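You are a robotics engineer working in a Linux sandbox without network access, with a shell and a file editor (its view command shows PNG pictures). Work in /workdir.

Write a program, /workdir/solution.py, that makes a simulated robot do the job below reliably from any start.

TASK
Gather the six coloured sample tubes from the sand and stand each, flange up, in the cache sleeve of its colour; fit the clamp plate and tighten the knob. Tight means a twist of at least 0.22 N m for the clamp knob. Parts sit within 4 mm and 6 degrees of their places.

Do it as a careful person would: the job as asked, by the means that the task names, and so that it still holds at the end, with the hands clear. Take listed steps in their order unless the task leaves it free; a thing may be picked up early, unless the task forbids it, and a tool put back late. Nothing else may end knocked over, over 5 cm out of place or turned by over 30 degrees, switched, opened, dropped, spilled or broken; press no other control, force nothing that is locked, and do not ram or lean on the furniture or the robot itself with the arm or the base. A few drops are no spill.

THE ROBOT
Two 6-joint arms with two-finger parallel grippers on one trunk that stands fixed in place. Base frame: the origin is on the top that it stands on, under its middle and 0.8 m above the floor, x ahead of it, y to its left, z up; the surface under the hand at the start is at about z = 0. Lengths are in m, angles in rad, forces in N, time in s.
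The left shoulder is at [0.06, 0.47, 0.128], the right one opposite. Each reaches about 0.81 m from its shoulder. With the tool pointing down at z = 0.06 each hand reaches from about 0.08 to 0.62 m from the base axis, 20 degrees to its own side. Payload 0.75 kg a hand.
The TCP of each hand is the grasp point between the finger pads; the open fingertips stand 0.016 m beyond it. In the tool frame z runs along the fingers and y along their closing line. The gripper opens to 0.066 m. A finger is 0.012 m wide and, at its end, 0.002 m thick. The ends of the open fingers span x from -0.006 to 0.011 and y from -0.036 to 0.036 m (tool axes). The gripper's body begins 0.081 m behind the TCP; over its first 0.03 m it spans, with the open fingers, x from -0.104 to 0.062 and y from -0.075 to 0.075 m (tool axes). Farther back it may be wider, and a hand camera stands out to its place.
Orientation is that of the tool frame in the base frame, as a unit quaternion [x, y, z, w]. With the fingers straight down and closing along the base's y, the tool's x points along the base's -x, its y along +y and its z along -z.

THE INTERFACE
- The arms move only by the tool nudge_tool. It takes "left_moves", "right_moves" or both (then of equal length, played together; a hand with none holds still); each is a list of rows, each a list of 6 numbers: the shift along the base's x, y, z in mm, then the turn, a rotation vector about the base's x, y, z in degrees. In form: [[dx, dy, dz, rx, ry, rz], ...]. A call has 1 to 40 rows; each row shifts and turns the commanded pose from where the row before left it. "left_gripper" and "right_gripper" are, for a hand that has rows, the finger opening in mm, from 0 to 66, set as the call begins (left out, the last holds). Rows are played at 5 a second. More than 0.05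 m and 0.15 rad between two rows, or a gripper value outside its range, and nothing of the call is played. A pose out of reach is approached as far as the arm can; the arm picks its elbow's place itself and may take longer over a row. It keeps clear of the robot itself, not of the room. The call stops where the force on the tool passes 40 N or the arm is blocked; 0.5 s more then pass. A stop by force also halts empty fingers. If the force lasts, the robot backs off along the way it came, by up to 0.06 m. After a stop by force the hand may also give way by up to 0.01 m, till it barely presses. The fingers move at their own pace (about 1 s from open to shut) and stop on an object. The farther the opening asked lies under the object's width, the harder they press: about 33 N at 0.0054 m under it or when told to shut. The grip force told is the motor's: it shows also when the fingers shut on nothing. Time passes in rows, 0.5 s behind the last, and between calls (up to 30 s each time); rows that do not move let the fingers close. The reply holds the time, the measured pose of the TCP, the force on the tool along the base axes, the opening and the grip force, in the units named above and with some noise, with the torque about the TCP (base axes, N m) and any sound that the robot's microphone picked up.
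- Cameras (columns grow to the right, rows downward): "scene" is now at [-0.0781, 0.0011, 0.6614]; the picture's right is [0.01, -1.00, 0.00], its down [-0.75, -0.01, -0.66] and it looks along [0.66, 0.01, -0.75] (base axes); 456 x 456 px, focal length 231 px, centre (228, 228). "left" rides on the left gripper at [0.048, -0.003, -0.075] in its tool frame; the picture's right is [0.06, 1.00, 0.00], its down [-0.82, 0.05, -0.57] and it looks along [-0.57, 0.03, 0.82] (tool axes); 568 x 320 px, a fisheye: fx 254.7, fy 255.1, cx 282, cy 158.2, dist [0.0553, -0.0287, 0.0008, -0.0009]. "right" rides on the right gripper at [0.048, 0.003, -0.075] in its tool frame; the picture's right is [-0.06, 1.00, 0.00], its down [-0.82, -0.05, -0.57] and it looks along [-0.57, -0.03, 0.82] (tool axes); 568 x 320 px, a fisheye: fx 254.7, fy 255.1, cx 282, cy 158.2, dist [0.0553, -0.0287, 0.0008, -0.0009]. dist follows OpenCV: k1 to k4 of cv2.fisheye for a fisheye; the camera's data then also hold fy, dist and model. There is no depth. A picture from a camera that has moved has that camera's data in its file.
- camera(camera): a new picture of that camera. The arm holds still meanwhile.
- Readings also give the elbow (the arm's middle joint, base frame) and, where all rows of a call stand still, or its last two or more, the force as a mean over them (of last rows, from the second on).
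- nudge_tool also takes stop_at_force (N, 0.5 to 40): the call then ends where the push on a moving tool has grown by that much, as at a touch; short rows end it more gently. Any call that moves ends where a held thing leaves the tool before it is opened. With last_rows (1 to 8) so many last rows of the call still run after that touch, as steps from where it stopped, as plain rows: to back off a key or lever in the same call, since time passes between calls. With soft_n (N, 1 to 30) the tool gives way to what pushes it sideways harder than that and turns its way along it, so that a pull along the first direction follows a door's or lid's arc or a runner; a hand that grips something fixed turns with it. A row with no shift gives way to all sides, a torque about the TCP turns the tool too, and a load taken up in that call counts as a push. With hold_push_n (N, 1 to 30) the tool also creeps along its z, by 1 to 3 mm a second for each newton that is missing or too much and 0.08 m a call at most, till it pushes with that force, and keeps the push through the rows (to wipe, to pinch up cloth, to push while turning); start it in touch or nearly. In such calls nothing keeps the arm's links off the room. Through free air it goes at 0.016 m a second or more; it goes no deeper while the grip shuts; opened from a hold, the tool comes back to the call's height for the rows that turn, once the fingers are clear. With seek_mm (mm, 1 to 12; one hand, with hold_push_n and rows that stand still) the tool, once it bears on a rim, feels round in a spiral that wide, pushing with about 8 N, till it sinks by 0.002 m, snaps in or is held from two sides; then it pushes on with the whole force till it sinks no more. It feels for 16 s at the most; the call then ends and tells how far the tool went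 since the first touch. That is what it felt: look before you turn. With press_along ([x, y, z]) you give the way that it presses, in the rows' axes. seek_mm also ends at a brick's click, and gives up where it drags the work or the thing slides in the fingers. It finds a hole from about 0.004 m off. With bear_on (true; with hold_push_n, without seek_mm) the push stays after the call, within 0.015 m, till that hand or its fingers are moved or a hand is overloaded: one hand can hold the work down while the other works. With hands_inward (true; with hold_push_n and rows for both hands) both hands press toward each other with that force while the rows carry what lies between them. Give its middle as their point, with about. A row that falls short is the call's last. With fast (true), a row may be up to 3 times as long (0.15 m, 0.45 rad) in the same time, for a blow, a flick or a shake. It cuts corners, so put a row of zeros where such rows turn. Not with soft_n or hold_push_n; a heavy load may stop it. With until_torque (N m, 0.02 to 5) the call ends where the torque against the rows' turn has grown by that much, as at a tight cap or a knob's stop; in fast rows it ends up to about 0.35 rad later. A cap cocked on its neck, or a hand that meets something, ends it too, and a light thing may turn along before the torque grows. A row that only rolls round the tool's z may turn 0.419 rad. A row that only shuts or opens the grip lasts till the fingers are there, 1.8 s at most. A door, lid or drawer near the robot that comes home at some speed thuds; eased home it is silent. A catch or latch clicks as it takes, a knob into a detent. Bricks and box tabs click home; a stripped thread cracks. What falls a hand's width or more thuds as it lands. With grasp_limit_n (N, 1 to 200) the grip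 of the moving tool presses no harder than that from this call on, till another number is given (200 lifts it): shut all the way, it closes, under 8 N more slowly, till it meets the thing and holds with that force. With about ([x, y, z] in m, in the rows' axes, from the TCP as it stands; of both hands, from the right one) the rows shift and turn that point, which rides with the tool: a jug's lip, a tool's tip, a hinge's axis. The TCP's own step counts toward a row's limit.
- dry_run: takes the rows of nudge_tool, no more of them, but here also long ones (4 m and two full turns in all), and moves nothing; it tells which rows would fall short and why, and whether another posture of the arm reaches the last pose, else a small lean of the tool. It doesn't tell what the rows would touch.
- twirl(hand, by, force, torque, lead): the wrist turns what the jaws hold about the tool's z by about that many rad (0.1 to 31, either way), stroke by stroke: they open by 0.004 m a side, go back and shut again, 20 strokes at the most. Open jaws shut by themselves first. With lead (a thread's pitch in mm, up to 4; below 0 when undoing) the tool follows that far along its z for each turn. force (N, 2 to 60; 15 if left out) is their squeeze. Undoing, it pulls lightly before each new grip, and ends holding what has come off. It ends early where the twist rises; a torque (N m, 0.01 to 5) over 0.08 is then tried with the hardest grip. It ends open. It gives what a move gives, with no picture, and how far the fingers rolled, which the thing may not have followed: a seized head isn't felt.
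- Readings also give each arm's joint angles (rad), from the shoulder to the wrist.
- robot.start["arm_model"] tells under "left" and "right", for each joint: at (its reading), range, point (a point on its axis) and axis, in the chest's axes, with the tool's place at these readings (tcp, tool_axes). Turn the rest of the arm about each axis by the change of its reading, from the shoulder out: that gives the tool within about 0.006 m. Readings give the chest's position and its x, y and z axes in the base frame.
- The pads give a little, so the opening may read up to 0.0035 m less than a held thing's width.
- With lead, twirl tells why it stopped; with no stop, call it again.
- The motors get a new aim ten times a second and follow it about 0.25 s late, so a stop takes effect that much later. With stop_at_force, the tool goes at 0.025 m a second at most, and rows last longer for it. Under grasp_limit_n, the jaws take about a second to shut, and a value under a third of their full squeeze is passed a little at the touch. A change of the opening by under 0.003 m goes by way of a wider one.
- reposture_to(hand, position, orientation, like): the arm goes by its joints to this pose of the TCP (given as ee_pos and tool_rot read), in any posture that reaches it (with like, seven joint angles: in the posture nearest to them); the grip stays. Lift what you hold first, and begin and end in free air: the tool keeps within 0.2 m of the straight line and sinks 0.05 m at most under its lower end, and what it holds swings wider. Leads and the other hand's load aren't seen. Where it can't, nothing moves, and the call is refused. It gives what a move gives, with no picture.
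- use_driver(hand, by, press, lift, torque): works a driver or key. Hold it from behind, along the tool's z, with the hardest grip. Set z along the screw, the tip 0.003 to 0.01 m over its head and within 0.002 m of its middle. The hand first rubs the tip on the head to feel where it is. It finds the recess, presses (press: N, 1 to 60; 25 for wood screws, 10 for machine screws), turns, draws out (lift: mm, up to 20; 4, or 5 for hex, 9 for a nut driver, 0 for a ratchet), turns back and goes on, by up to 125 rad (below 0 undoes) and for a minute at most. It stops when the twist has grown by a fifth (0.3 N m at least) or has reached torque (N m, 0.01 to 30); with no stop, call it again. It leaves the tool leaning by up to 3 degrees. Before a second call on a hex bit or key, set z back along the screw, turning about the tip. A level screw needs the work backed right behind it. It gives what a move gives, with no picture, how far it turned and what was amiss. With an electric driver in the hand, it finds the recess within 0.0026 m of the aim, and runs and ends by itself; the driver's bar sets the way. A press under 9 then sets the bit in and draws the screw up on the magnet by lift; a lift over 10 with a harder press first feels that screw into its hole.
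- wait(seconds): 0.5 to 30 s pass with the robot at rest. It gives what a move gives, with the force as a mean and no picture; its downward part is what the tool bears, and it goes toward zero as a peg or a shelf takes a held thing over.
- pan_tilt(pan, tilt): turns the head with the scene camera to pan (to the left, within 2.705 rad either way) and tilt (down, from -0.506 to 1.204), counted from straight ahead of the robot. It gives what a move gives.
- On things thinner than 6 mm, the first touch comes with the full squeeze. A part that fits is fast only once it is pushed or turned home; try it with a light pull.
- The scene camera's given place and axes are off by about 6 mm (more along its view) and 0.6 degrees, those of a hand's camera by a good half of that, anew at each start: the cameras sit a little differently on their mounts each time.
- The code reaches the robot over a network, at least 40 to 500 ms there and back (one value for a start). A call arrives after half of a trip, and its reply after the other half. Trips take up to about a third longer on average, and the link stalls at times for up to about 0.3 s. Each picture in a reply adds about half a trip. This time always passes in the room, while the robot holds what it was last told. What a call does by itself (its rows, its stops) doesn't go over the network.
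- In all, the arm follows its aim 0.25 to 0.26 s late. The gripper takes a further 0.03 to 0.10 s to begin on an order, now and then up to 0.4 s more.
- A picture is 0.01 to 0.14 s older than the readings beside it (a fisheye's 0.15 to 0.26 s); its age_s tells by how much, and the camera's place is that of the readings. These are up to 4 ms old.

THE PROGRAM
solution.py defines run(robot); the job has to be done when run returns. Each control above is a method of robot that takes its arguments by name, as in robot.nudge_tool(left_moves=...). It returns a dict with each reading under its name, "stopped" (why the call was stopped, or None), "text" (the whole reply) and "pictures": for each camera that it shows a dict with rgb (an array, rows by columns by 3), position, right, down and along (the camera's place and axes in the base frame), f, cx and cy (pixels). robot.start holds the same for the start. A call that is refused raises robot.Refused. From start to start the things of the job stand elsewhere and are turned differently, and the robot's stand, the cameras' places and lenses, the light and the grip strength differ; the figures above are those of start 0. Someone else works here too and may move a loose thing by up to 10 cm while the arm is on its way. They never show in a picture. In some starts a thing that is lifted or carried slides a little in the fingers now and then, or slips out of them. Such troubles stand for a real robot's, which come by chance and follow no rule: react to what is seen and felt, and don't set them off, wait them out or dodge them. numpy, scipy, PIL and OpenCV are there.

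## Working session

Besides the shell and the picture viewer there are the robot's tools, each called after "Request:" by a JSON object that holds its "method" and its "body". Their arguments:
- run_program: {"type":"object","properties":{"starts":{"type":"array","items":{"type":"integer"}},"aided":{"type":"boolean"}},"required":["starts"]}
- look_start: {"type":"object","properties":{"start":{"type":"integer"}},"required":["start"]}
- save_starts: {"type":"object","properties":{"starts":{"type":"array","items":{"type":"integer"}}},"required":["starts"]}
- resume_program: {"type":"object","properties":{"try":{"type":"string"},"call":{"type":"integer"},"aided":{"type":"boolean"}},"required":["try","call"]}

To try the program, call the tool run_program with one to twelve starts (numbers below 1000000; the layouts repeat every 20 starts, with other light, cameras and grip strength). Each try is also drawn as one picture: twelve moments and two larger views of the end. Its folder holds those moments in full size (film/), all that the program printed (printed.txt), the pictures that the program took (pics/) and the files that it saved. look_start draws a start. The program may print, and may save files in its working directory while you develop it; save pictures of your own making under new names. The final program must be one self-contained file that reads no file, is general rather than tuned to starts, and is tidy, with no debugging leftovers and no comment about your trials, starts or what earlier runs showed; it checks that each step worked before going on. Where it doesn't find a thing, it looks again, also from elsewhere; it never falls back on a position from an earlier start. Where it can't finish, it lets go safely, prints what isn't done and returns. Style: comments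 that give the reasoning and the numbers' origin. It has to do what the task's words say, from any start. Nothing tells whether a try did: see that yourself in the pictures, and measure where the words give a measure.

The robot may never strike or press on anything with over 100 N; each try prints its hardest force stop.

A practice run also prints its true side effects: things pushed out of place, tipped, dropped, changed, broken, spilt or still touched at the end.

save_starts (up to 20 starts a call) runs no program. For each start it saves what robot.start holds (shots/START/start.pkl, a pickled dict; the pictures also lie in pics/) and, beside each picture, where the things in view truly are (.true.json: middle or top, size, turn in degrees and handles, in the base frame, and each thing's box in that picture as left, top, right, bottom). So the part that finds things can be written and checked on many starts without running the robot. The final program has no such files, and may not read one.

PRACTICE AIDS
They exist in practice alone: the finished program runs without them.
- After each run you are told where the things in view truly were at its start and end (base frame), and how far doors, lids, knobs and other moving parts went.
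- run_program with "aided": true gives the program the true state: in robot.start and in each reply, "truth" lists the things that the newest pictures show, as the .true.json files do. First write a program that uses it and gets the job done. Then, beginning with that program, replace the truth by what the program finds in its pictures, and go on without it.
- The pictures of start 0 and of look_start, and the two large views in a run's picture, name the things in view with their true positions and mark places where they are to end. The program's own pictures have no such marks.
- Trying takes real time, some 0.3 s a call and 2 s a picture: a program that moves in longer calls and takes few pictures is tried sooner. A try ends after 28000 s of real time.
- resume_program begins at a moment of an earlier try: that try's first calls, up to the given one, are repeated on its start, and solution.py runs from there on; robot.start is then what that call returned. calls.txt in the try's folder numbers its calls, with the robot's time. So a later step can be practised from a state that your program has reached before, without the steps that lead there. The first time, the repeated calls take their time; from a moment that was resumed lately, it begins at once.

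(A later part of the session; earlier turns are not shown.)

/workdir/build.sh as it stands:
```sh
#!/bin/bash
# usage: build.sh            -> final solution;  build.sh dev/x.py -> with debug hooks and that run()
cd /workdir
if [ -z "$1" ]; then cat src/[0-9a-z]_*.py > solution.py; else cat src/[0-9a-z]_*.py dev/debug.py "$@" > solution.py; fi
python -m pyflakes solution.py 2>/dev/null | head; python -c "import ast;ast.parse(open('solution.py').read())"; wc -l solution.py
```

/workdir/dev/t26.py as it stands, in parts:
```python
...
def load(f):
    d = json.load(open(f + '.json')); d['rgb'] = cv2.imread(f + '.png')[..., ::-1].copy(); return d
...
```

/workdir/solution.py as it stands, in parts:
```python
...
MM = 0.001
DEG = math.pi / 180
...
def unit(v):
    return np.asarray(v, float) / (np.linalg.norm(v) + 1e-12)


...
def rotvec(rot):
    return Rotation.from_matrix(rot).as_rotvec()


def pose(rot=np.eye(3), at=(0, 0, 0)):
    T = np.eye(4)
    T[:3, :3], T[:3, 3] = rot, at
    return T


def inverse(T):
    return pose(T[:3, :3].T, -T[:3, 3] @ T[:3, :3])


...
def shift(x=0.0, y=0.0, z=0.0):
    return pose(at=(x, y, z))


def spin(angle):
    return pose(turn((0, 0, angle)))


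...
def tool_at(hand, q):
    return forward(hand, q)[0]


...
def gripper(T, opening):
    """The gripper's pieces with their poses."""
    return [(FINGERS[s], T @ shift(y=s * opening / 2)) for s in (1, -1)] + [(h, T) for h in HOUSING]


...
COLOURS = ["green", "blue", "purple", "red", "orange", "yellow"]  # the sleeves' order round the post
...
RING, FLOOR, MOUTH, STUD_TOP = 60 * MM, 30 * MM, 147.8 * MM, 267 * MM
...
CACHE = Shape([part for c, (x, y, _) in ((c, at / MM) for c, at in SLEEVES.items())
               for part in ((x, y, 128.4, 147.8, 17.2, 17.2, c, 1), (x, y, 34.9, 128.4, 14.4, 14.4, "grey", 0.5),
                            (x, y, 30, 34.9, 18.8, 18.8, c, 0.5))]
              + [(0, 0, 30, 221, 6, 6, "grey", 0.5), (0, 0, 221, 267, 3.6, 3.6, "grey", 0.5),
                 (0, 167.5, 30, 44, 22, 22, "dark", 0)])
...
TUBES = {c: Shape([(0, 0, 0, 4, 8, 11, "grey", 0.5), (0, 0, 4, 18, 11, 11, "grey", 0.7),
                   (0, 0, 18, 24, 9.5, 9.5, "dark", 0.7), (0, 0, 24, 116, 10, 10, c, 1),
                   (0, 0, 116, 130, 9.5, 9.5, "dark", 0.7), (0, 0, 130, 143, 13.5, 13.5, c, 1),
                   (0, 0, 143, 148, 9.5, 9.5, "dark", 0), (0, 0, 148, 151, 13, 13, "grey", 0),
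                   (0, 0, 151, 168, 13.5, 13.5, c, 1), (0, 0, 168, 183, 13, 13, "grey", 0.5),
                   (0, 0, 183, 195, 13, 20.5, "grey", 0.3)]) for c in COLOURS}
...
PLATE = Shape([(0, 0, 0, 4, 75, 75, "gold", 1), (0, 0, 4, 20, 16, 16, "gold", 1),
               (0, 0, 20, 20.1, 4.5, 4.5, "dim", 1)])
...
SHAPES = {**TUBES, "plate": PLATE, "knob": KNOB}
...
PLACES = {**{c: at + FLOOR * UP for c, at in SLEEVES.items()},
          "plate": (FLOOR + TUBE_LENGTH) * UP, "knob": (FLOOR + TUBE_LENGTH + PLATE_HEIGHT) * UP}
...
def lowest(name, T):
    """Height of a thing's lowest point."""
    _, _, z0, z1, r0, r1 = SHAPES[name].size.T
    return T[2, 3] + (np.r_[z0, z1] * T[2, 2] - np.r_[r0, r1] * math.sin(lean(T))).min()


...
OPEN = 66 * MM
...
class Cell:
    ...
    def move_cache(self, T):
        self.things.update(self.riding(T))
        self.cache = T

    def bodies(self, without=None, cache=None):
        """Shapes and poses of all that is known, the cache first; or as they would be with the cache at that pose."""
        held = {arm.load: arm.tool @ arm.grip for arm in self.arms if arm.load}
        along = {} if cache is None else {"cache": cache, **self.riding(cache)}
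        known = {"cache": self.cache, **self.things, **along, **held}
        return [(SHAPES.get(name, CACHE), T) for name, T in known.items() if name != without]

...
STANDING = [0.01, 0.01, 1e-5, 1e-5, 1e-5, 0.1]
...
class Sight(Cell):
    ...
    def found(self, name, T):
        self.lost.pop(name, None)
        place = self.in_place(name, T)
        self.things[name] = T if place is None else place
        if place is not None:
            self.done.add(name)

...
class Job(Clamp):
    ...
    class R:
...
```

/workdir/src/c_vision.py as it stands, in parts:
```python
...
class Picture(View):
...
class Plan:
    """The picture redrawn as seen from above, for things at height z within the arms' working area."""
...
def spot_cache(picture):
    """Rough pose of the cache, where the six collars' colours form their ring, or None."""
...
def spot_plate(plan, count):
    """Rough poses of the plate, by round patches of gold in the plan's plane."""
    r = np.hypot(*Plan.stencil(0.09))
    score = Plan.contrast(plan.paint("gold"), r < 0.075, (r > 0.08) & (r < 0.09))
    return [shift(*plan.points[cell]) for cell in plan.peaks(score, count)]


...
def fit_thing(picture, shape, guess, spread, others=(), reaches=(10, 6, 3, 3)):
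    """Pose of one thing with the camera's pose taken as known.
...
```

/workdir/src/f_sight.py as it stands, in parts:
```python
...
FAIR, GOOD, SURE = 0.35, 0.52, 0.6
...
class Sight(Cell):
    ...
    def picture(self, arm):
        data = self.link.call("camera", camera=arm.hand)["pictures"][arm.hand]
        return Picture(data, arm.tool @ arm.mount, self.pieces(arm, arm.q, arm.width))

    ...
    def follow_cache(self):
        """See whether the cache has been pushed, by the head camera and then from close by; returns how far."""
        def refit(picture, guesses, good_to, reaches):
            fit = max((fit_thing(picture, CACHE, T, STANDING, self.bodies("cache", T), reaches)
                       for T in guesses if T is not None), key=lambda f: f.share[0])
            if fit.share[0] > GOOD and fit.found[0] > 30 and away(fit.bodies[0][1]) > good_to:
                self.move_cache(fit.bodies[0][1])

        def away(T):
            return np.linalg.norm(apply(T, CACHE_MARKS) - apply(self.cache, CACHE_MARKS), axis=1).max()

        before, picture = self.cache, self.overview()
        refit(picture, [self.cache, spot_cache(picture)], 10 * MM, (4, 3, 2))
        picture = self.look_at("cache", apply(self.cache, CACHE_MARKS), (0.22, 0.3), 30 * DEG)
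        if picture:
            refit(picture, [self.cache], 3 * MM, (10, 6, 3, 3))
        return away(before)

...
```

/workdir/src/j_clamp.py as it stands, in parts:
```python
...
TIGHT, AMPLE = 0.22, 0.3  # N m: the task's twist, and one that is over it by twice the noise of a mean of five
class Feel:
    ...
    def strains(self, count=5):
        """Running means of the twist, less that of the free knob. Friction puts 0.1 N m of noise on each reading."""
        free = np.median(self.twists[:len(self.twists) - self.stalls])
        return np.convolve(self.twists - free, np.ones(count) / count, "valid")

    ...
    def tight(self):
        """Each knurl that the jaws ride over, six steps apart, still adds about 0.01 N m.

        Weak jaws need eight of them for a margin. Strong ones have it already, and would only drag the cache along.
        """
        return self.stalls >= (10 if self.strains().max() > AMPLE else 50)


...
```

Request:
{"method": "run_program", "body": {"starts": [71,69,28,43], "aided": true}}

```text
start 71: the program ran to its end; ended at 1633 s after 603 calls; force stops 0; side effects: none; picture: runs/030_start71/film.png
truly, at the start (base frame, m): red sample tube middle [0.262, -0.089, 0.016], turned 0.0 degrees; yellow sample tube middle [0.464, -0.38, 0.016], turned 72.0 degrees; green sample tube middle [0.28, 0.134, 0.016], turned -168.0 degrees; blue sample tube middle [0.419, -0.265, 0.016], turned 84.0 degrees; orange sample tube middle [0.369, -0.129, 0.016], turned 36.0 degrees; purple sample tube middle [0.456, 0.27, 0.016], turned -66.0 degrees; clamp plate middle [0.459, 0.132, 0.054], turned -90.0 degrees; clamp knob middle [0.377, 0.052, 0.042], turned -90.0 degrees; crust crumb middle [0.338, 0.107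, 0.004], turned -90.0 degrees; crust crumb middle [0.304, -0.129, 0.004], turned 0.0 degrees; crust crumb middle [0.353, 0.16, 0.004], turned -29.0 degrees; crust crumb middle [0.316, 0.093, 0.004], turned -83.0 degrees; crust crumb middle [0.309, 0.182, 0.004], turned 4.0 degrees; crust crumb middle [0.334, -0.202, 0.004], turned 28.0 degrees; crust crumb middle [0.307, -0.085, 0.004], turned -38.0 degrees; crust crumb middle [0.251, 0.147, 0.004], turned -1.0 degrees
truly, at the end (base frame, m): red sample tube middle [0.4, -0.036, 0.127], turned 67.0 degrees; yellow sample tube middle [0.485, -0.096, 0.128], turned 176.0 degrees; green sample tube middle [0.518, -0.045, 0.127], turned 7.0 degrees; blue sample tube middle [0.494, 0.008, 0.127], turned -6.0 degrees; orange sample tube middle [0.425, -0.091, 0.127], turned 165.0 degrees; purple sample tube middle [0.433, 0.012, 0.127], turned 41.0 degrees; clamp plate middle [0.459, -0.042, 0.235], turned -65.0 degrees; clamp knob middle [0.46, -0.041, 0.257], turned 168.0 degrees; near front castor brake middle [0.346, 0.436, 0.115], turned to -0.0 degrees (shut 0.0, open 22.0); near front castor fork middle [0.399, 0.475, 0.117], turned to 0.0 degrees (shut 0.0, open 360.0); tube cap middle [0.284, -0.598, 0.195], turned -80.0 degrees; pebble middle [0.289, 0.357, 0.008], turned -62.0 degrees; pebble middle [0.27, 0.377, 0.006], turned -56.0 degrees; near front castor wheel middle [0.374, 0.456, 0.06], turned to -0.0 degrees (shut 0.0, open 360.0); speckled stone middle [0.329, 0.381, 0.017], turned -60.0 degrees; gravel stone middle [0.239, 0.462, 0.009], turned -40.0 degrees
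truly, parts that move: near front castor brake turns from 0 (shut) to 22 (open) degrees: -0 at the start, -0 to -0 on the way, -0 at the end; near front castor fork turns from 0 (shut) to 360 (open) degrees: 0 at the start, 0 to 0 on the way, 0 at the end; near front castor wheel turns from 0 (shut) to 360 (open) degrees: -0 at the start, -0 to -0 on the way, -0 at the end
Trouble: the right arm cannot get clear.
Trouble: the knob is not seen on the stud.
Done: the tubes stand in their sleeves, the plate is on, the knob took about 0.37 N m.

start 69: the program ran to its end; ended at 1420 s after 551 calls; force stops 0; side effects: none; picture: runs/030_start69/film.png
truly, at the start (base frame, m): red sample tube middle [0.212, -0.089, 0.016], turned 0.0 degrees; yellow sample tube middle [0.414, -0.38, 0.016], turned 72.0 degrees; green sample tube middle [0.23, 0.134, 0.016], turned -168.0 degrees; blue sample tube middle [0.369, -0.265, 0.016], turned 84.0 degrees; orange sample tube middle [0.319, -0.129, 0.016], turned 36.0 degrees; purple sample tube middle [0.406, 0.27, 0.016], turned -66.0 degrees; clamp plate middle [0.409, 0.132, 0.054], turned -90.0 degrees; clamp knob middle [0.327, 0.052, 0.042], turned -90.0 degrees; sample cache middle [0.4, 0.021, 0.134], turned -90.0 degrees; crust crumb middle [0.303, 0.16, 0.004], turned -29.0 degrees; crust crumb middle [0.339, 0.112, 0.003], turned 42.0 degrees; crust crumb middle [0.288, 0.107, 0.004], turned -90.0 degrees; pebble middle [0.378, -0.128, 0.003], turned -115.0 degrees; crust crumb middle [0.259, 0.182, 0.004], turned 4.0 degrees; crust crumb middle [0.266, 0.093, 0.004], turned -83.0 degrees; crust crumb middle [0.257, -0.085, 0.004], turned -38.0 degrees
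truly, at the end (base frame, m): red sample tube middle [0.35, -0.038, 0.127], turned 72.0 degrees; yellow sample tube middle [0.434, -0.099, 0.127], turned -170.0 degrees; green sample tube middle [0.468, -0.05, 0.127], turned 1.0 degrees; blue sample tube middle [0.443, 0.004, 0.127], turned -91.0 degrees; orange sample tube middle [0.375, -0.093, 0.128], turned 167.0 degrees; purple sample tube middle [0.384, 0.01, 0.127], turned -25.0 degrees; clamp plate middle [0.409, -0.043, 0.235], turned -125.0 degrees; clamp knob middle [0.409, -0.044, 0.257], turned -148.0 degrees; near front castor brake middle [0.296, 0.436, 0.115], turned to -0.0 degrees (shut 0.0, open 22.0); near front castor fork middle [0.349, 0.475, 0.117], turned to 0.0 degrees (shut 0.0, open 360.0); near front castor wheel middle [0.324, 0.456, 0.06], turned to -0.0 degrees (shut 0.0, open 360.0); tube cap middle [0.234, -0.598, 0.195], turned -80.0 degrees; speckled stone middle [0.279, 0.381, 0.017], turned -60.0 degrees; pebble middle [0.239, 0.357, 0.008], turned -62.0 degrees; pebble middle [0.217, 0.343, 0.004], turned -64.0 degrees; pebble middle [0.22, 0.377, 0.006], turned -56.0 degrees
truly, parts that move: near front castor brake turns from 0 (shut) to 22 (open) degrees: -0 at the start, -0 to -0 on the way, -0 at the end; near front castor fork turns from 0 (shut) to 360 (open) degrees: 0 at the start, 0 to 0 on the way, 0 at the end; near front castor wheel turns from 0 (shut) to 360 (open) degrees: -0 at the start, -0 to -0 on the way, -0 at the end
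Trouble: the knob slipped out of the fingers.
Trouble: the knob is not seen on the stud.
Done: the tubes stand in their sleeves, the plate is on, the knob took about 0.40 N m.

start 28: the program ran to its end; ended at 1593 s after 607 calls; force stops 0; side effects: none; picture: runs/030_start28/film.png
truly, at the start (base frame, m): red sample tube middle [0.262, -0.089, 0.016], turned 0.0 degrees; yellow sample tube middle [0.464, -0.38, 0.016], turned 72.0 degrees; green sample tube middle [0.28, 0.134, 0.016], turned -168.0 degrees; blue sample tube middle [0.419, -0.265, 0.016], turned 84.0 degrees; orange sample tube middle [0.369, -0.129, 0.016], turned 36.0 degrees; purple sample tube middle [0.456, 0.27, 0.016], turned -66.0 degrees; clamp plate middle [0.459, 0.132, 0.054], turned -90.0 degrees; clamp knob middle [0.377, 0.052, 0.042], turned -90.0 degrees; crust crumb middle [0.338, 0.107, 0.004], turned -90.0 degrees; crust crumb middle [0.353, 0.161, 0.004], turned -29.0 degrees; crust crumb middle [0.304, -0.129, 0.004], turned 0.0 degrees; crust crumb middle [0.316, 0.093, 0.004], turned -83.0 degrees; crust crumb middle [0.309, 0.183, 0.004], turned 4.0 degrees; crust crumb middle [0.334, -0.202, 0.004], turned 28.0 degrees; crust crumb middle [0.307, -0.085, 0.004], turned -38.0 degrees; crust crumb middle [0.251, 0.148, 0.004], turned -1.0 degrees
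truly, at the end (base frame, m): red sample tube middle [0.4, -0.042, 0.127], turned 66.0 degrees; yellow sample tube middle [0.476, -0.115, 0.128], turned 165.0 degrees; blue sample tube middle [0.499, -0.013, 0.127], turned -3.0 degrees; orange sample tube middle [0.417, -0.1, 0.127], turned 53.0 degrees; purple sample tube middle [0.441, 0.001, 0.127], turned -26.0 degrees; clamp plate middle [0.458, -0.057, 0.235], turned -84.0 degrees; clamp knob middle [0.458, -0.057, 0.257], turned 155.0 degrees; near front castor brake middle [0.346, 0.436, 0.115], turned to -0.0 degrees (shut 0.0, open 22.0); near front castor fork middle [0.399, 0.475, 0.117], turned to 0.0 degrees (shut 0.0, open 360.0); tube cap middle [0.284, -0.598, 0.195], turned -80.0 degrees; near front castor wheel middle [0.374, 0.456, 0.06], turned to -0.0 degrees (shut 0.0, open 360.0); pebble middle [0.267, 0.343, 0.004], turned -64.0 degrees; pebble middle [0.289, 0.358, 0.008], turned -62.0 degrees; speckled stone middle [0.329, 0.381, 0.017], turned -60.0 degrees; pebble middle [0.27, 0.377, 0.006], turned -56.0 degrees; crust crumb middle [0.255, -0.241, 0.004], turned -71.0 degrees
truly, parts that move: near front castor brake turns from 0 (shut) to 22 (open) degrees: -0 at the start, -0 to -0 on the way, -0 at the end; near front castor fork turns from 0 (shut) to 360 (open) degrees: 0 at the start, 0 to 0 on the way, 0 at the end; near front castor wheel turns from 0 (shut) to 360 (open) degrees: -0 at the start, -0 to -0 on the way, -0 at the end
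Trouble: the orange slipped out of the fingers.
Trouble: the blue slipped out of the fingers.
Done: the tubes stand in their sleeves, the plate is on, the knob took about 0.28 N m.

start 43: the program ran to its end; ended at 2572 s after 903 calls; force stops 0; side effects: none; picture: runs/030_start43/film.png
truly, at the start (base frame, m): red sample tube middle [0.262, -0.039, 0.016], turned 0.0 degrees; yellow sample tube middle [0.464, -0.33, 0.016], turned 72.0 degrees; green sample tube middle [0.28, 0.184, 0.016], turned -168.0 degrees; blue sample tube middle [0.419, -0.215, 0.016], turned 84.0 degrees; orange sample tube middle [0.369, -0.079, 0.016], turned 36.0 degrees; purple sample tube middle [0.456, 0.32, 0.016], turned -66.0 degrees; clamp plate middle [0.459, 0.182, 0.054], turned -90.0 degrees; clamp knob middle [0.377, 0.102, 0.042], turned -90.0 degrees; crust crumb middle [0.304, -0.079, 0.004], turned 0.0 degrees; crust crumb middle [0.316, 0.143, 0.004], turned -83.0 degrees; crust crumb middle [0.338, 0.157, 0.004], turned -90.0 degrees; crust crumb middle [0.307, -0.035, 0.004], turned -38.0 degrees; crust crumb middle [0.309, 0.232, 0.004], turned 4.0 degrees; crust crumb middle [0.251, 0.197, 0.004], turned -1.0 degrees; crust crumb middle [0.353, 0.21, 0.004], turned -29.0 degrees; crust crumb middle [0.334, -0.152, 0.004], turned 28.0 degrees
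truly, at the end (base frame, m): red sample tube middle [0.399, 0.015, 0.127], turned 81.0 degrees; yellow sample tube middle [0.489, -0.038, 0.127], turned -179.0 degrees; green sample tube middle [0.518, 0.013, 0.127], turned -5.0 degrees; blue sample tube middle [0.49, 0.064, 0.127], turned 14.0 degrees; orange sample tube middle [0.429, -0.037, 0.128], turned 84.0 degrees; purple sample tube middle [0.429, 0.065, 0.127], turned -20.0 degrees; clamp plate middle [0.459, 0.014, 0.235], turned -141.0 degrees; clamp knob middle [0.459, 0.014, 0.257], turned -153.0 degrees; tube cap middle [0.284, -0.548, 0.195], turned -80.0 degrees; near front castor brake middle [0.346, 0.486, 0.115], turned to -0.0 degrees (shut 0.0, open 22.0); crust crumb middle [0.269, 0.306, 0.003], turned -22.0 degrees; crust crumb middle [0.295, 0.336, 0.004], turned -31.0 degrees; near front castor fork middle [0.399, 0.525, 0.117], turned to 0.0 degrees (shut 0.0, open 360.0); crust crumb middle [0.315, 0.325, 0.004], turned -28.0 degrees; pebble middle [0.267, 0.393, 0.004], turned -64.0 degrees; crust crumb middle [0.31, 0.36, 0.003], turned -7.0 degrees
truly, parts that move: near front castor brake turns from 0 (shut) to 22 (open) degrees: -0 at the start, -0 to -0 on the way, -0 at the end; near front castor fork turns from 0 (shut) to 360 (open) degrees: 0 at the start, 0 to 0 on the way, 0 at the end; near front castor wheel turns from 0 (shut) to 360 (open) degrees: -0 at the start, -0 to -0 on the way, -0 at the end
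Trouble: the knob is not seen on the stud.
Trouble: the knob is not where it was.
Trouble: the knob is not where it was.
Trouble: the knob is not where it was.
Trouble: the knob is not where it was.
Trouble: the knob is not where it was.
Trouble: the knob is not where it was.
Trouble: the knob is not where it was.
Trouble: the knob is not where it was.
Trouble: the knob is not where it was.
Trouble: the knob is not where it was.
Trouble: the knob is not where it was.
Trouble: the knob is not where it was.
Trouble: the knob is not where it was.
Trouble: the knob is not where it was.
Trouble: the knob is not where it was.
Trouble: the knob is not where it was.
Trouble: the knob is not where it was.
Trouble: the knob is not where it was.
Trouble: the knob is not where it was.
Trouble: the knob is not where it was.
Not done: the knob is not in its place; the knob is not tight.
```

```bash
cd /workdir && for s in 71 69 28 43; do echo == $s; grep -E "feel stalls|INJECT|follow_cache|TROUBLE" runs/030_start$s/dbg.txt | grep -v "stalls 0" | head -16 | cut -c1-170; done; sed -i 's#runs/03\*#runs/030*#' dev/t20.py; python dev/t20.py | grep ^030 | cut -c1-200
```

```text
== 71
[104 289s cpu42] TROUBLE the right arm cannot get clear
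[108 306s cpu45] follow_cache 0.0 [([0.69], [64.0]), ([0.69], [64.0]), ([0.74], [405.0])]
[248 687s cpu96] follow_cache 0.0 [([0.61], [42.0]), ([0.62], [31.0]), ([0.68], [234.0])]
[551 1475s cpu121] feel stalls 10 max 0.32 tight True
[552 1475s cpu121] INJECT over 0.1
[552 1475s cpu121] TROUBLE the knob is not seen on the stud
[561 1499s cpu122] follow_cache 75.4 [([0.31], [23.0]), ([0.54], [32.0]), ([0.6], [223.0])]
[596 1614s cpu141] feel stalls 10 max 0.37 tight True
== 69
[227 577s cpu96] follow_cache 0.0 [([0.59], [48.0]), ([0.58], [44.0]), ([0.69], [246.0])]
[257 647s cpu113] TROUBLE the knob slipped out of the fingers
[263 660s cpu114] follow_cache 0.0 [([0.61], [44.0]), ([0.61], [43.0]), ([0.69], [244.0])]
[503 1287s cpu137] feel stalls 10 max 0.31 tight True
[504 1287s cpu137] INJECT over -0.0
[504 1287s cpu137] TROUBLE the knob is not seen on the stud
[513 1309s cpu138] follow_cache 72.9 [([0.35], [27.0]), ([0.57], [37.0]), ([0.66], [244.0])]
[544 1402s cpu152] feel stalls 10 max 0.4 tight True
== 28
[85 237s cpu38] TROUBLE the orange slipped out of the fingers
[91 252s cpu40] follow_cache 0.0 [([0.64], [72.0]), ([0.66], [74.0]), ([0.78], [359.0])]
[209 556s cpu81] TROUBLE the blue slipped out of the fingers
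[215 570s cpu82] follow_cache 0.0 [([0.54], [40.0]), ([0.44], [27.0]), ([0.74], [407.0])]
[267 706s cpu104] follow_cache 0.0 [([0.54], [40.0]), ([0.46], [28.0]), ([0.72], [212.0])]
[538 1427s cpu129] feel stalls 7 max 0.26 tight False
[554 1465s cpu129] feel stalls 17 max 0.26 tight False
[569 1501s cpu129] feel stalls 27 max 0.27 tight False
[585 1539s cpu129] feel stalls 37 max 0.28 tight False
[600 1575s cpu130] feel stalls 47 max 0.28 tight False
== 43
[228 597s cpu88] follow_cache 0.0 [([0.6], [45.0]), ([0.61], [42.0]), ([0.71], [257.0])]
[527 1325s cpu115] feel stalls 6 max 0.33 tight False
[535 1341s cpu115] feel stalls 10 max 0.33 tight True
[536 1341s cpu115] INJECT over -0.0
[536 1341s cpu115] TROUBLE the knob is not seen on the stud
[545 1364s cpu116] follow_cache 0.0 [([0.34], [26.0]), ([0.38], [25.0]), ([0.27], [110.0])]
[558 1414s cpu137] TROUBLE the knob is not where it was
[564 1434s cpu139] follow_cache 0.0 [([0.33], [26.0]), ([0.4], [26.0]), ([0.15], [41.0])]
[570 1452s cpu148] TROUBLE the knob is not where it was
[575 1467s cpu149] follow_cache 0.0 [([0.34], [26.0]), ([0.39], [25.0]), ([0.12], [46.0])]
[596 1539s cpu178] TROUBLE the knob is not where it was
[601 1556s cpu180] follow_cache 0.0 [([0.33], [26.0]), ([0.38], [25.0]), ([0.27], [97.0])]
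[618 1614s cpu203] TROUBLE the knob is not where it was
[623 1629s cpu205] follow_cache 0.0 [([0.32], [26.0]), ([0.39], [26.0]), ([0.2], [82.0])]
[631 1658s cpu218] TROUBLE the knob is not where it was
[637 1677s cpu219] follow_cache 0.0 [([0.35], [27.0]), ([0.39], [25.0]), ([0.24], [92.0])]
030_start28 first -139.0 0.265 last 155.0 total 2226.0 plate turned 14.0 cache [-90.0] [-104.0] net 2212.0 told 0.28 [5. 5. 5. 4.]
030_start43 first -109.0 0.265 last -153.0 total 2204.0 plate turned 0.0 cache [-90.0] [-91.0] net 2204.0 told None [0. 0. 0. 0.]
030_start69 first -88.0 0.265 last -148.0 total 2220.0 plate turned 5.0 cache [-90.0] [-96.0] net 2215.0 told 0.40 [0. 0. 0. 8.]
030_start71 first -127.0 0.265 last 168.0 total 2225.0 plate turned 4.0 cache [-90.0] [-94.0] net 2221.0 told 0.37 [0. 0. 0. 8.]
```

```bash
cd /workdir && ./build.sh && ls runs/030_start43/pic_54*.pkl && cat > dev/t27.py <<'E'
import sys, pickle, numpy as np, cv2
sys.path.insert(0, '/workdir')
from solution import *
np.set_printoptions(precision=3, suppress=True)
D = '/workdir/runs/030_start43/'
a = pickle.load(open(D + 'pic_543.pkl', 'rb')); b = pickle.load(open(D + 'pic_545.pkl', 'rb'))
p = Picture(a['data'], a['camera'], [])
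g = spot_cache(p); print('spot', None if g is None else (g[:3, 3], np.degrees(rotvec(g[:3, :3]))))
true = shift(.459, .014) @ spin(-1 * DEG)
def others(T): return [(TUBES[c], T @ shift(*PLACES[c])) for c in COLOURS] + [(PLATE, T @ shift(*PLACES['plate']))]
for name, T in (('true', true), ('stale', a['state']['cache']), ('spot', g)):
    f = fit_thing(p, CACHE, T, STANDING, others(T), (4, 3, 2)); R = f.bodies[0][1]
    print(name, np.round(f.share, 2), round(f.found[0]), R[:2, 3], np.degrees(rotvec(R[:3, :3]))[2].round())
print([T[:3, 3] for T in spot_plate(Plan(p, PLACES['plate'][2], []), 2)])
cv2.imwrite('/workdir/v/a.png', np.hstack([cv2.resize(a['data']['rgb'][150:280, 160:290, ::-1], (320, 320)), b['data']['rgb'][..., ::-1]]))
E
python dev/t27.py; sed -n '/^class Plan/,/^def spot_cache/p' src/c_vision.py; grep -B6 -m1 "cannot get clear" runs/030_start71/dbg.txt | cut -c1-200; grep -n -B22 -A3 "cannot get clear" src/*.py | cut -d- -f3- | head -50
```

```text
2180 solution.py
runs/030_start43/pic_543.pkl
runs/030_start43/pic_545.pkl
runs/030_start43/pic_547.pkl
runs/030_start43/pic_549.pkl
spot (array([0.485, 0.013, 0.   ]), array([0., 0., 0.]))
true [0.59] 39 [0.456 0.013] -0.0
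stale [0.34] 26 [0.446 0.047] 34.0
spot [0.38] 25 [0.484 0.013] -1.0
[array([0.457, 0.013, 0.225])]
class Plan:
    """The picture redrawn as seen from above, for things at height z within the arms' working area."""

    CELL = 3.5 * MM

    def __init__(self, picture, z, bodies=()):
        x, y = np.meshgrid(np.arange(0.1, 0.72, self.CELL), np.arange(-0.54, 0.54, self.CELL), indexing="ij")
        self.points = np.stack([x, y, np.full_like(x, z)], -1)
        self.picture, self.uv = picture, picture.pixels(self.points)
        coarse = self.points[::2, ::2]
        seen = picture.sees(coarse.reshape(-1, 3), bodies).reshape(coarse.shape[:2])
        self.seen = np.kron(seen, np.ones((2, 2)))[:x.shape[0], :x.shape[1]].astype(np.float32)

    @classmethod
    def stencil(cls, radius):
        n = int(radius / cls.CELL)
        return np.mgrid[-n:n + 1, -n:n + 1] * cls.CELL

    def paint(self, name):
        return sample(self.picture.like[PAINTS.index(name)], self.uv) * self.seen

    @staticmethod
    def contrast(image, inner, outer):
        """For each cell, the image's mean under the inner stencil less that under the outer one."""
        return cv2.filter2D(image, -1, (inner / inner.sum() - outer / outer.sum()).astype(np.float32))

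    def peaks(self, score, count):
        """The cells of the highest peaks that lie at least 40 mm apart."""
        tops = np.argwhere((score == cv2.dilate(score, np.ones((23, 23)))) & (score > 0.12))
        return sorted(map(tuple, tops), key=lambda cell: -score[cell])[:count]


def spot_cache(picture):
[100 281s cpu40] find 100 purple 0.73 at [462. 270.  15.] lean 87 truth off [ 6.2  0.4 -0.7] tilt 93 yaw -66.0 2 [(0.73, 188), (0.73, 187)]
[101 284s cpu40]  follow left to [417. 251.  26.] d [ -11   62   36  -12 -103    9] e [ 3 -1 -1  2  1  4] mm [-0.5 -1.6  0.8] w 45.1 F [ 0.8 -1.4 -1.1] M [0.09 0.   0.03] sag [ 3 18  4  1  1 -1]
[102 286s cpu40]  jaws left 0 -> 27.3 33.2
[103 289s cpu40]  follow left to [417. 251.  86.] d [ -3 -94 -81  17 171 -37] e [ 1  7  2 -1  5  2] mm [-1.8  0.8 -3.6] w 27.3 F [-0.1  0.5 -2.6] M [-0.01 -0.01  0.  ] sag [ 3 22  6  2  4  0]
[104 289s cpu41] watch left purple [([0.57], [173.0]), ([0.57], [173.0])] grip change [ 1.3  0.  -1.5] [-0.   0.2  0.2] origin in cache [ 84.4 346.1  65.2] lean 86.2 truth off [ 5.2 -0.7  0.8] tilt 93
[104 289s cpu41] >> stand ['left']
[104 289s cpu42] TROUBLE the right arm cannot get clear
            self.park(other)
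        for last in (False, True):
            # The robot keeps its arms apart by a margin of its own, which must not cut a move short.
            path = self.route(arm, goal, np.vstack([self.obstacles(), self.balls_of(other) + (0, 0, 0, 0.01)]), width)
            if path is not None:
                break
            if last or busy:
                raise Trouble(f"no clear way for the {arm.hand} arm")
            self.park(other)
        stopped = arm.follow(path, 0.8 if arm.load else 1.0, opening=opening)
        if stopped or np.abs((arm.q - goal) * LEVER).max() > 0.03:
            arm.aim = None
            raise Trouble(f"the {arm.hand} arm did not get there: {stopped}")

    def park(self, arm):
        """Rest the hand high on its own side, out of the other's way and of the head camera's view."""
        side = SIDE[arm.hand]
        goal = solve(arm.hand, aimed(-side * 40 * DEG, 90 * DEG, (0.25, side * 0.33, 0.3)))
        if np.abs(arm.q - goal).max() > 0.1:
            arm.sync()
            path = self.route(arm, goal, np.vstack([self.obstacles(), self.balls_of(self.other(arm))]), arm.width)
            if path is None or arm.follow(path):
src/e_cell.py:212:                raise Trouble(f"the {arm.hand} arm cannot get clear")
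```

View /workdir/v/a.png

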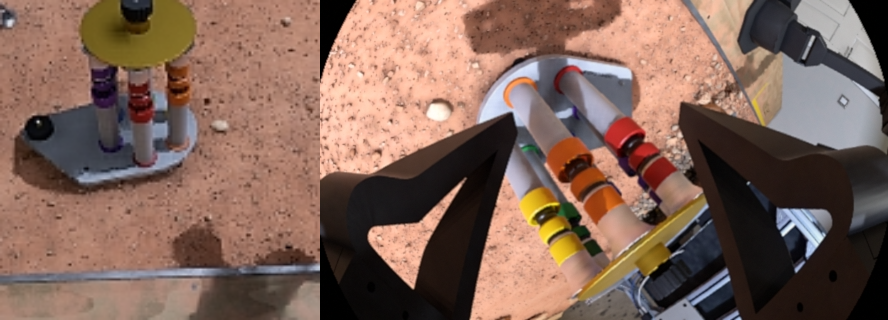

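```bash
cd /workdir && python - <<'E'
def sub(a,b):
    global s
    assert s.count(a)==1, a
    s=s.replace(a,b)
p='src/j_clamp.py'; s=open(p).read()
sub('''        Weak jaws need eight of them for a margin. Strong ones have it already, and would only drag the cache along.
        """
        return self.stalls >= (10 if self.strains().max() > AMPLE else 50)''','''        Weak jaws need eight of them for a margin. Strong ones stop after three, since they drag the cache along.
        """
        return self.stalls >= (20 if self.strains().max() > AMPLE else 50)''')
open(p,'w').write(s)
p='src/f_sight.py'; s=open(p).read()
sub('''                       for T in guesses if T is not None), key=lambda f: f.share[0])''','''                       for T in guesses), key=lambda f: f.share[0])''')
sub('''        refit(picture, [self.cache, spot_cache(picture)], 10 * MM, (4, 3, 2))
''','''        # The coloured bands of the tubes in their sleeves pass for collars that are up to 30 mm farther away.
        spot, back = spot_cache(picture), unit(np.r_[picture.camera[:2, 3] - before[:2, 3], 0])
        nearer = [] if spot is None else [shift(*way * MM * back) @ spot for way in (0, 12, 24, 36)]
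        refit(picture, [before, *nearer], 10 * MM, (4, 3, 2))
''')
open(p,'w').write(s)
E
./build.sh; awk 'length>120' solution.py | head; sed -n '/def follow_cache/,/return away/p' src/f_sight.py
cat > dev/t28.py <<'E'
"""The head camera's re-finding of the cache, from a stale pose, on all saved head pictures."""
import sys, pickle, numpy as np, glob, re, time
sys.path.insert(0, '/workdir')
from solution import *
np.set_printoptions(precision=3, suppress=True)
for D in sorted(glob.glob('/workdir/runs/0[23][08]_start*')):
    dbg = open(D + '/dbg.txt').read() if glob.glob(D + '/dbg.txt') else ''
    out = []
    for n in [int(x) for x in re.findall(r'\[(\d+) [^\]]*\] follow_cache', dbg)][:5]:
        a = None
        for m in range(n - 1, n - 5, -1):
            if glob.glob(f'{D}/pic_{m}.pkl'):
                c = pickle.load(open(f'{D}/pic_{m}.pkl', 'rb'))
                if c['arm'] is None: a = c; break
        if a is None: continue
        st = a['state']; p = Picture(a['data'], a['camera'], [])
        t = a['truth'].get('sample cache'); 
        ride = {k: inverse(st['cache']) @ T for k, T in st['things'].items() if lowest(k, T) > FLOOR - 5 * MM}
        spot, back = spot_cache(p), unit(np.r_[p.camera[:2, 3] - st['cache'][:2, 3], 0])
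        if spot is None: out.append('none'); continue
        fits = [fit_thing(p, CACHE, T, STANDING, [(SHAPES[k], T @ R) for k, R in ride.items()], (4, 3, 2)) for T in [shift(*w * MM * back) @ spot for w in (0, 12, 24, 36)]]
        f = max(fits, key=lambda f: f.share[0]); R = f.bodies[0][1]
        ref = np.array(a['truth']['clamp plate']['centre'][:2]) if 'plate' in st['extra']['done'] else st['cache'][:2, 3]
        out.append(f"[{len(st['extra']['done'])}] {f.share[0]:.2f}/{f.found[0]:.0f} off {np.linalg.norm(R[:2, 3] - ref) * 1000:.0f}")
    if out: print(D[-11:], ' | '.join(out))
E
time python dev/t28.py
```

```text
2183 solution.py
    def follow_cache(self):
        """See whether the cache has been pushed, by the head camera and then from close by; returns how far."""
        def refit(picture, guesses, good_to, reaches):
            fit = max((fit_thing(picture, CACHE, T, STANDING, self.bodies("cache", T), reaches)
                       for T in guesses), key=lambda f: f.share[0])
            if fit.share[0] > GOOD and fit.found[0] > 30 and away(fit.bodies[0][1]) > good_to:
                self.move_cache(fit.bodies[0][1])

        def away(T):
            return np.linalg.norm(apply(T, CACHE_MARKS) - apply(self.cache, CACHE_MARKS), axis=1).max()

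        before, picture = self.cache, self.overview()
        # The coloured bands of the tubes in their sleeves pass for collars that are up to 30 mm farther away.
        spot, back = spot_cache(picture), unit(np.r_[picture.camera[:2, 3] - before[:2, 3], 0])
        nearer = [] if spot is None else [shift(*way * MM * back) @ spot for way in (0, 12, 24, 36)]
        refit(picture, [before, *nearer], 10 * MM, (4, 3, 2))
        picture = self.look_at("cache", apply(self.cache, CACHE_MARKS), (0.22, 0.3), 30 * DEG)
        if picture:
            refit(picture, [self.cache], 3 * MM, (10, 6, 3, 3))
        return away(before)
/028_start1 [6] 0.59/35 off 1
028_start28 [5] 0.46/27 off 1 | [6] 0.43/28 off 1
028_start40 [6] 0.64/32 off 4 | [7] 0.68/27 off 2
028_start42 [6] 0.62/32 off 3
028_start43 [6] 0.60/43 off 1
028_start49 [6] 0.57/25 off 3 | [7] 0.63/19 off 2 | [7] 0.65/19 off 2
030_start28 [1] 0.66/74 off 0 | [5] 0.44/27 off 1 | [6] 0.46/28 off 1
030_start43 [6] 0.61/32 off 1 | [7] 0.59/38 off 3 | [7] 0.59/38 off 3 | [7] 0.59/38 off 3 | [7] 0.59/37 off 3
030_start69 [6] 0.58/44 off 1 | [7] 0.65/25 off 5 | [7] 0.60/22 off 4
030_start71 [2] 0.69/64 off 2 | [6] 0.62/31 off 1 | [7] 0.56/32 off 7
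real	0m4.937s
user	0m5.014s
sys	0m0.124s
```

```bash
cd /workdir && python - <<'E'
def sub(a,b):
    global s
    assert s.count(a)==1, a
    s=s.replace(a,b)
p='src/f_sight.py'; s=open(p).read()
sub('''        def refit(picture, guesses, good_to, reaches):
            fit = max((fit_thing(picture, CACHE, T, STANDING, self.bodies("cache", T), reaches)
                       for T in guesses), key=lambda f: f.share[0])
            if fit.share[0] > GOOD and fit.found[0] > 30 and away(fit.bodies[0][1]) > good_to:
''','''        def refit(picture, guesses, least, good_to, reaches):
            """Keep the pose unless a fit has the share least and is farther off than the picture is good to."""
            fits = [fit_thing(picture, CACHE, T, STANDING, self.bodies("cache", T), reaches)
                    for T in (self.cache, *guesses)]
            fit = max(fits, key=lambda f: f.share[0] + 0.08 * (f is fits[0]))  # near a tie, it has not moved
            if fit.share[0] > least and fit.found[0] > 15 and away(fit.bodies[0][1]) > good_to:
''')
sub('''        refit(picture, [before, *nearer], 10 * MM, (4, 3, 2))
''','''        refit(picture, nearer, (FAIR + GOOD) / 2, 10 * MM, (4, 3, 2))
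''')
sub('''            refit(picture, [self.cache], 3 * MM, (10, 6, 3, 3))
''','''            refit(picture, [before], GOOD, 3 * MM, (10, 6, 3, 3))
''')
open(p,'w').write(s)
E
./build.sh; awk 'length>120' solution.py | head
cat > dev/t29.py <<'E'
"""follow_cache replayed on saved pictures: as it was, and from a stale pose."""
import sys, pickle, numpy as np, glob, re, collections
sys.path.insert(0, '/workdir')
from solution import *
for D in sorted(glob.glob('/workdir/runs/0[23][08]_start*')):
    dbg = open(D + '/dbg.txt').read() if glob.glob(D + '/dbg.txt') else ''
    out = []
    for n in [int(x) for x in re.findall(r'\[(\d+) [^\]]*\] follow_cache', dbg)][:3]:
        P = [pickle.load(open(f'{D}/pic_{m}.pkl', 'rb')) for m in range(n - 4, n + 1) if glob.glob(f'{D}/pic_{m}.pkl')]
        if len(P) < 2 or P[-2]['arm'] is not None: continue
        a, b = P[-2:]; st = a['state']; r = []
        ref = np.array(a['truth']['clamp plate']['centre'][:2]) if 'plate' in st['extra']['done'] else st['cache'][:2, 3]
        for stale in (False, True):
            j = Job.__new__(Job); j.arms = []; j.cache = st['cache']; j.things = dict(st['things'])
            if stale: j.move_cache(shift(0.02, 0.05) @ j.cache @ spin(0.5))
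            j.overview = lambda: Picture(a['data'], a['camera'], []); j.look_at = lambda *x: Picture(b['data'], b['camera'], gripper(tool_at(b['arm'], np.delete(b['reply'][b['arm'] + '_joint angles'], 2)), OPEN)[:2])
            moved = j.follow_cache(); r.append(f"{moved * 1000:.0f}>{np.linalg.norm(j.cache[:2, 3] - ref) * 1000:.0f}")
        out.append(f"[{len(st['extra']['done'])}] " + ' '.join(r))
    if out: print(D[-11:], ' | '.join(out))
E
time python dev/t29.py
```

```text
2185 solution.py
/028_start1 [6] 0>0 82>1
028_start28 [5] 0>0 83>1 | [6] 0>0 0>54
028_start40 [6] 0>0 82>1 | [7] 0>2 82>3
028_start42 [6] 0>0 81>1
028_start43 [6] 0>0 83>1
028_start49 [6] 0>0 80>2 | [7] 0>5 83>6 | [7] 0>5 82>5
030_start28 [1] 0>0 82>0 | [5] 0>0 83>1 | [6] 0>0 83>1
030_start43 [6] 0>0 82>2 | [7] 74>3 148>3 | [7] 70>4 144>4
030_start69 [6] 0>0 83>1 | [7] 0>6 82>6 | [7] 73>4 147>5
030_start71 [2] 0>0 81>2 | [6] 0>0 80>1 | [7] 75>4 149>4
real	0m19.586s
user	0m19.434s
sys	0m0.430s
```

```bash
cd /workdir && sed -i 's|refit(picture, nearer, (FAIR + GOOD) / 2, 10 \* MM|refit(picture, nearer, FAIR, 10 * MM|' src/f_sight.py && ./build.sh && python dev/t29.py | cut -c1-100 && awk 'length>120' solution.py | head; grep -n -i -E "debug|truth|pickle|open\(|start [0-9]|trial|run [0-9]" solution.py | head; sed -n 1,30p solution.py
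```

```text
2185 solution.py
/028_start1 [6] 0>0 82>1
028_start28 [5] 0>0 83>1 | [6] 0>0 82>1
028_start40 [6] 0>0 82>1 | [7] 0>2 82>3
028_start42 [6] 0>0 81>1
028_start43 [6] 0>0 83>1
028_start49 [6] 0>0 80>2 | [7] 0>5 83>6 | [7] 0>5 82>5
030_start28 [1] 0>0 82>0 | [5] 0>0 83>1 | [6] 0>0 83>1
030_start43 [6] 0>0 82>2 | [7] 74>3 148>3 | [7] 70>4 144>4
030_start69 [6] 0>0 83>1 | [7] 0>6 82>6 | [7] 73>4 147>5
030_start71 [2] 0>0 81>2 | [6] 0>0 80>1 | [7] 75>4 149>4
677:            trials = np.concatenate([poses[:, None], poses[:, None] @ steps(60, 0.02 * scale, 0.3 * scale)], 1)
678:            poses = trials[np.arange(len(poses)), self(trials, post).argmax(1)]
"""Stand six sample tubes in the sleeves of their colours, fit the clamp plate and tighten the knob.

The readings of the arms are off by millimetres and degrees, while a sleeve leaves 1.5 mm all round. So each hand's
camera first looks at the cache from six sides, which gives the joints' zero errors and the camera's mount. All things
are then measured by fitting their outlines to the hand cameras' pictures, and moves are planned round them.

A tube is lowered into its sleeve while the other hand's camera watches it; plate and knob go onto the stud under the
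holding hand's own camera. The knob is screwed down from the side in strokes, while the other hand holds the cache.
Each step is checked by a picture or by the jaws' opening. One that fails raises Trouble, upon which the hands are
emptied, what is missing is looked for, and the job goes on from there.

Lengths are in m and angles in rad, unless a table says otherwise.
"""
import collections
import contextlib
import functools
import itertools
import math

import cv2
import numpy as np
from scipy.optimize import least_squares
from scipy.spatial import ConvexHull
from scipy.spatial.transform import Rotation

MM = 0.001
DEG = math.pi / 180
UP = np.array([0.0, 0.0, 1.0])
YAWS = np.arange(-180, 180, 10) * DEG
```

```bash
cd /workdir && sed -i 's/\btrials\b/varied/g' src/c_vision.py && ./build.sh && grep -n "varied" solution.py && cp solution.py dev/final_031.py && md5sum solution.py
```

```text
2185 solution.py
677:            varied = np.concatenate([poses[:, None], poses[:, None] @ steps(60, 0.02 * scale, 0.3 * scale)], 1)
678:            poses = varied[np.arange(len(poses)), self(varied, post).argmax(1)]
b0c5f6dd52ca621850fe45def65b1ba6  solution.py
```

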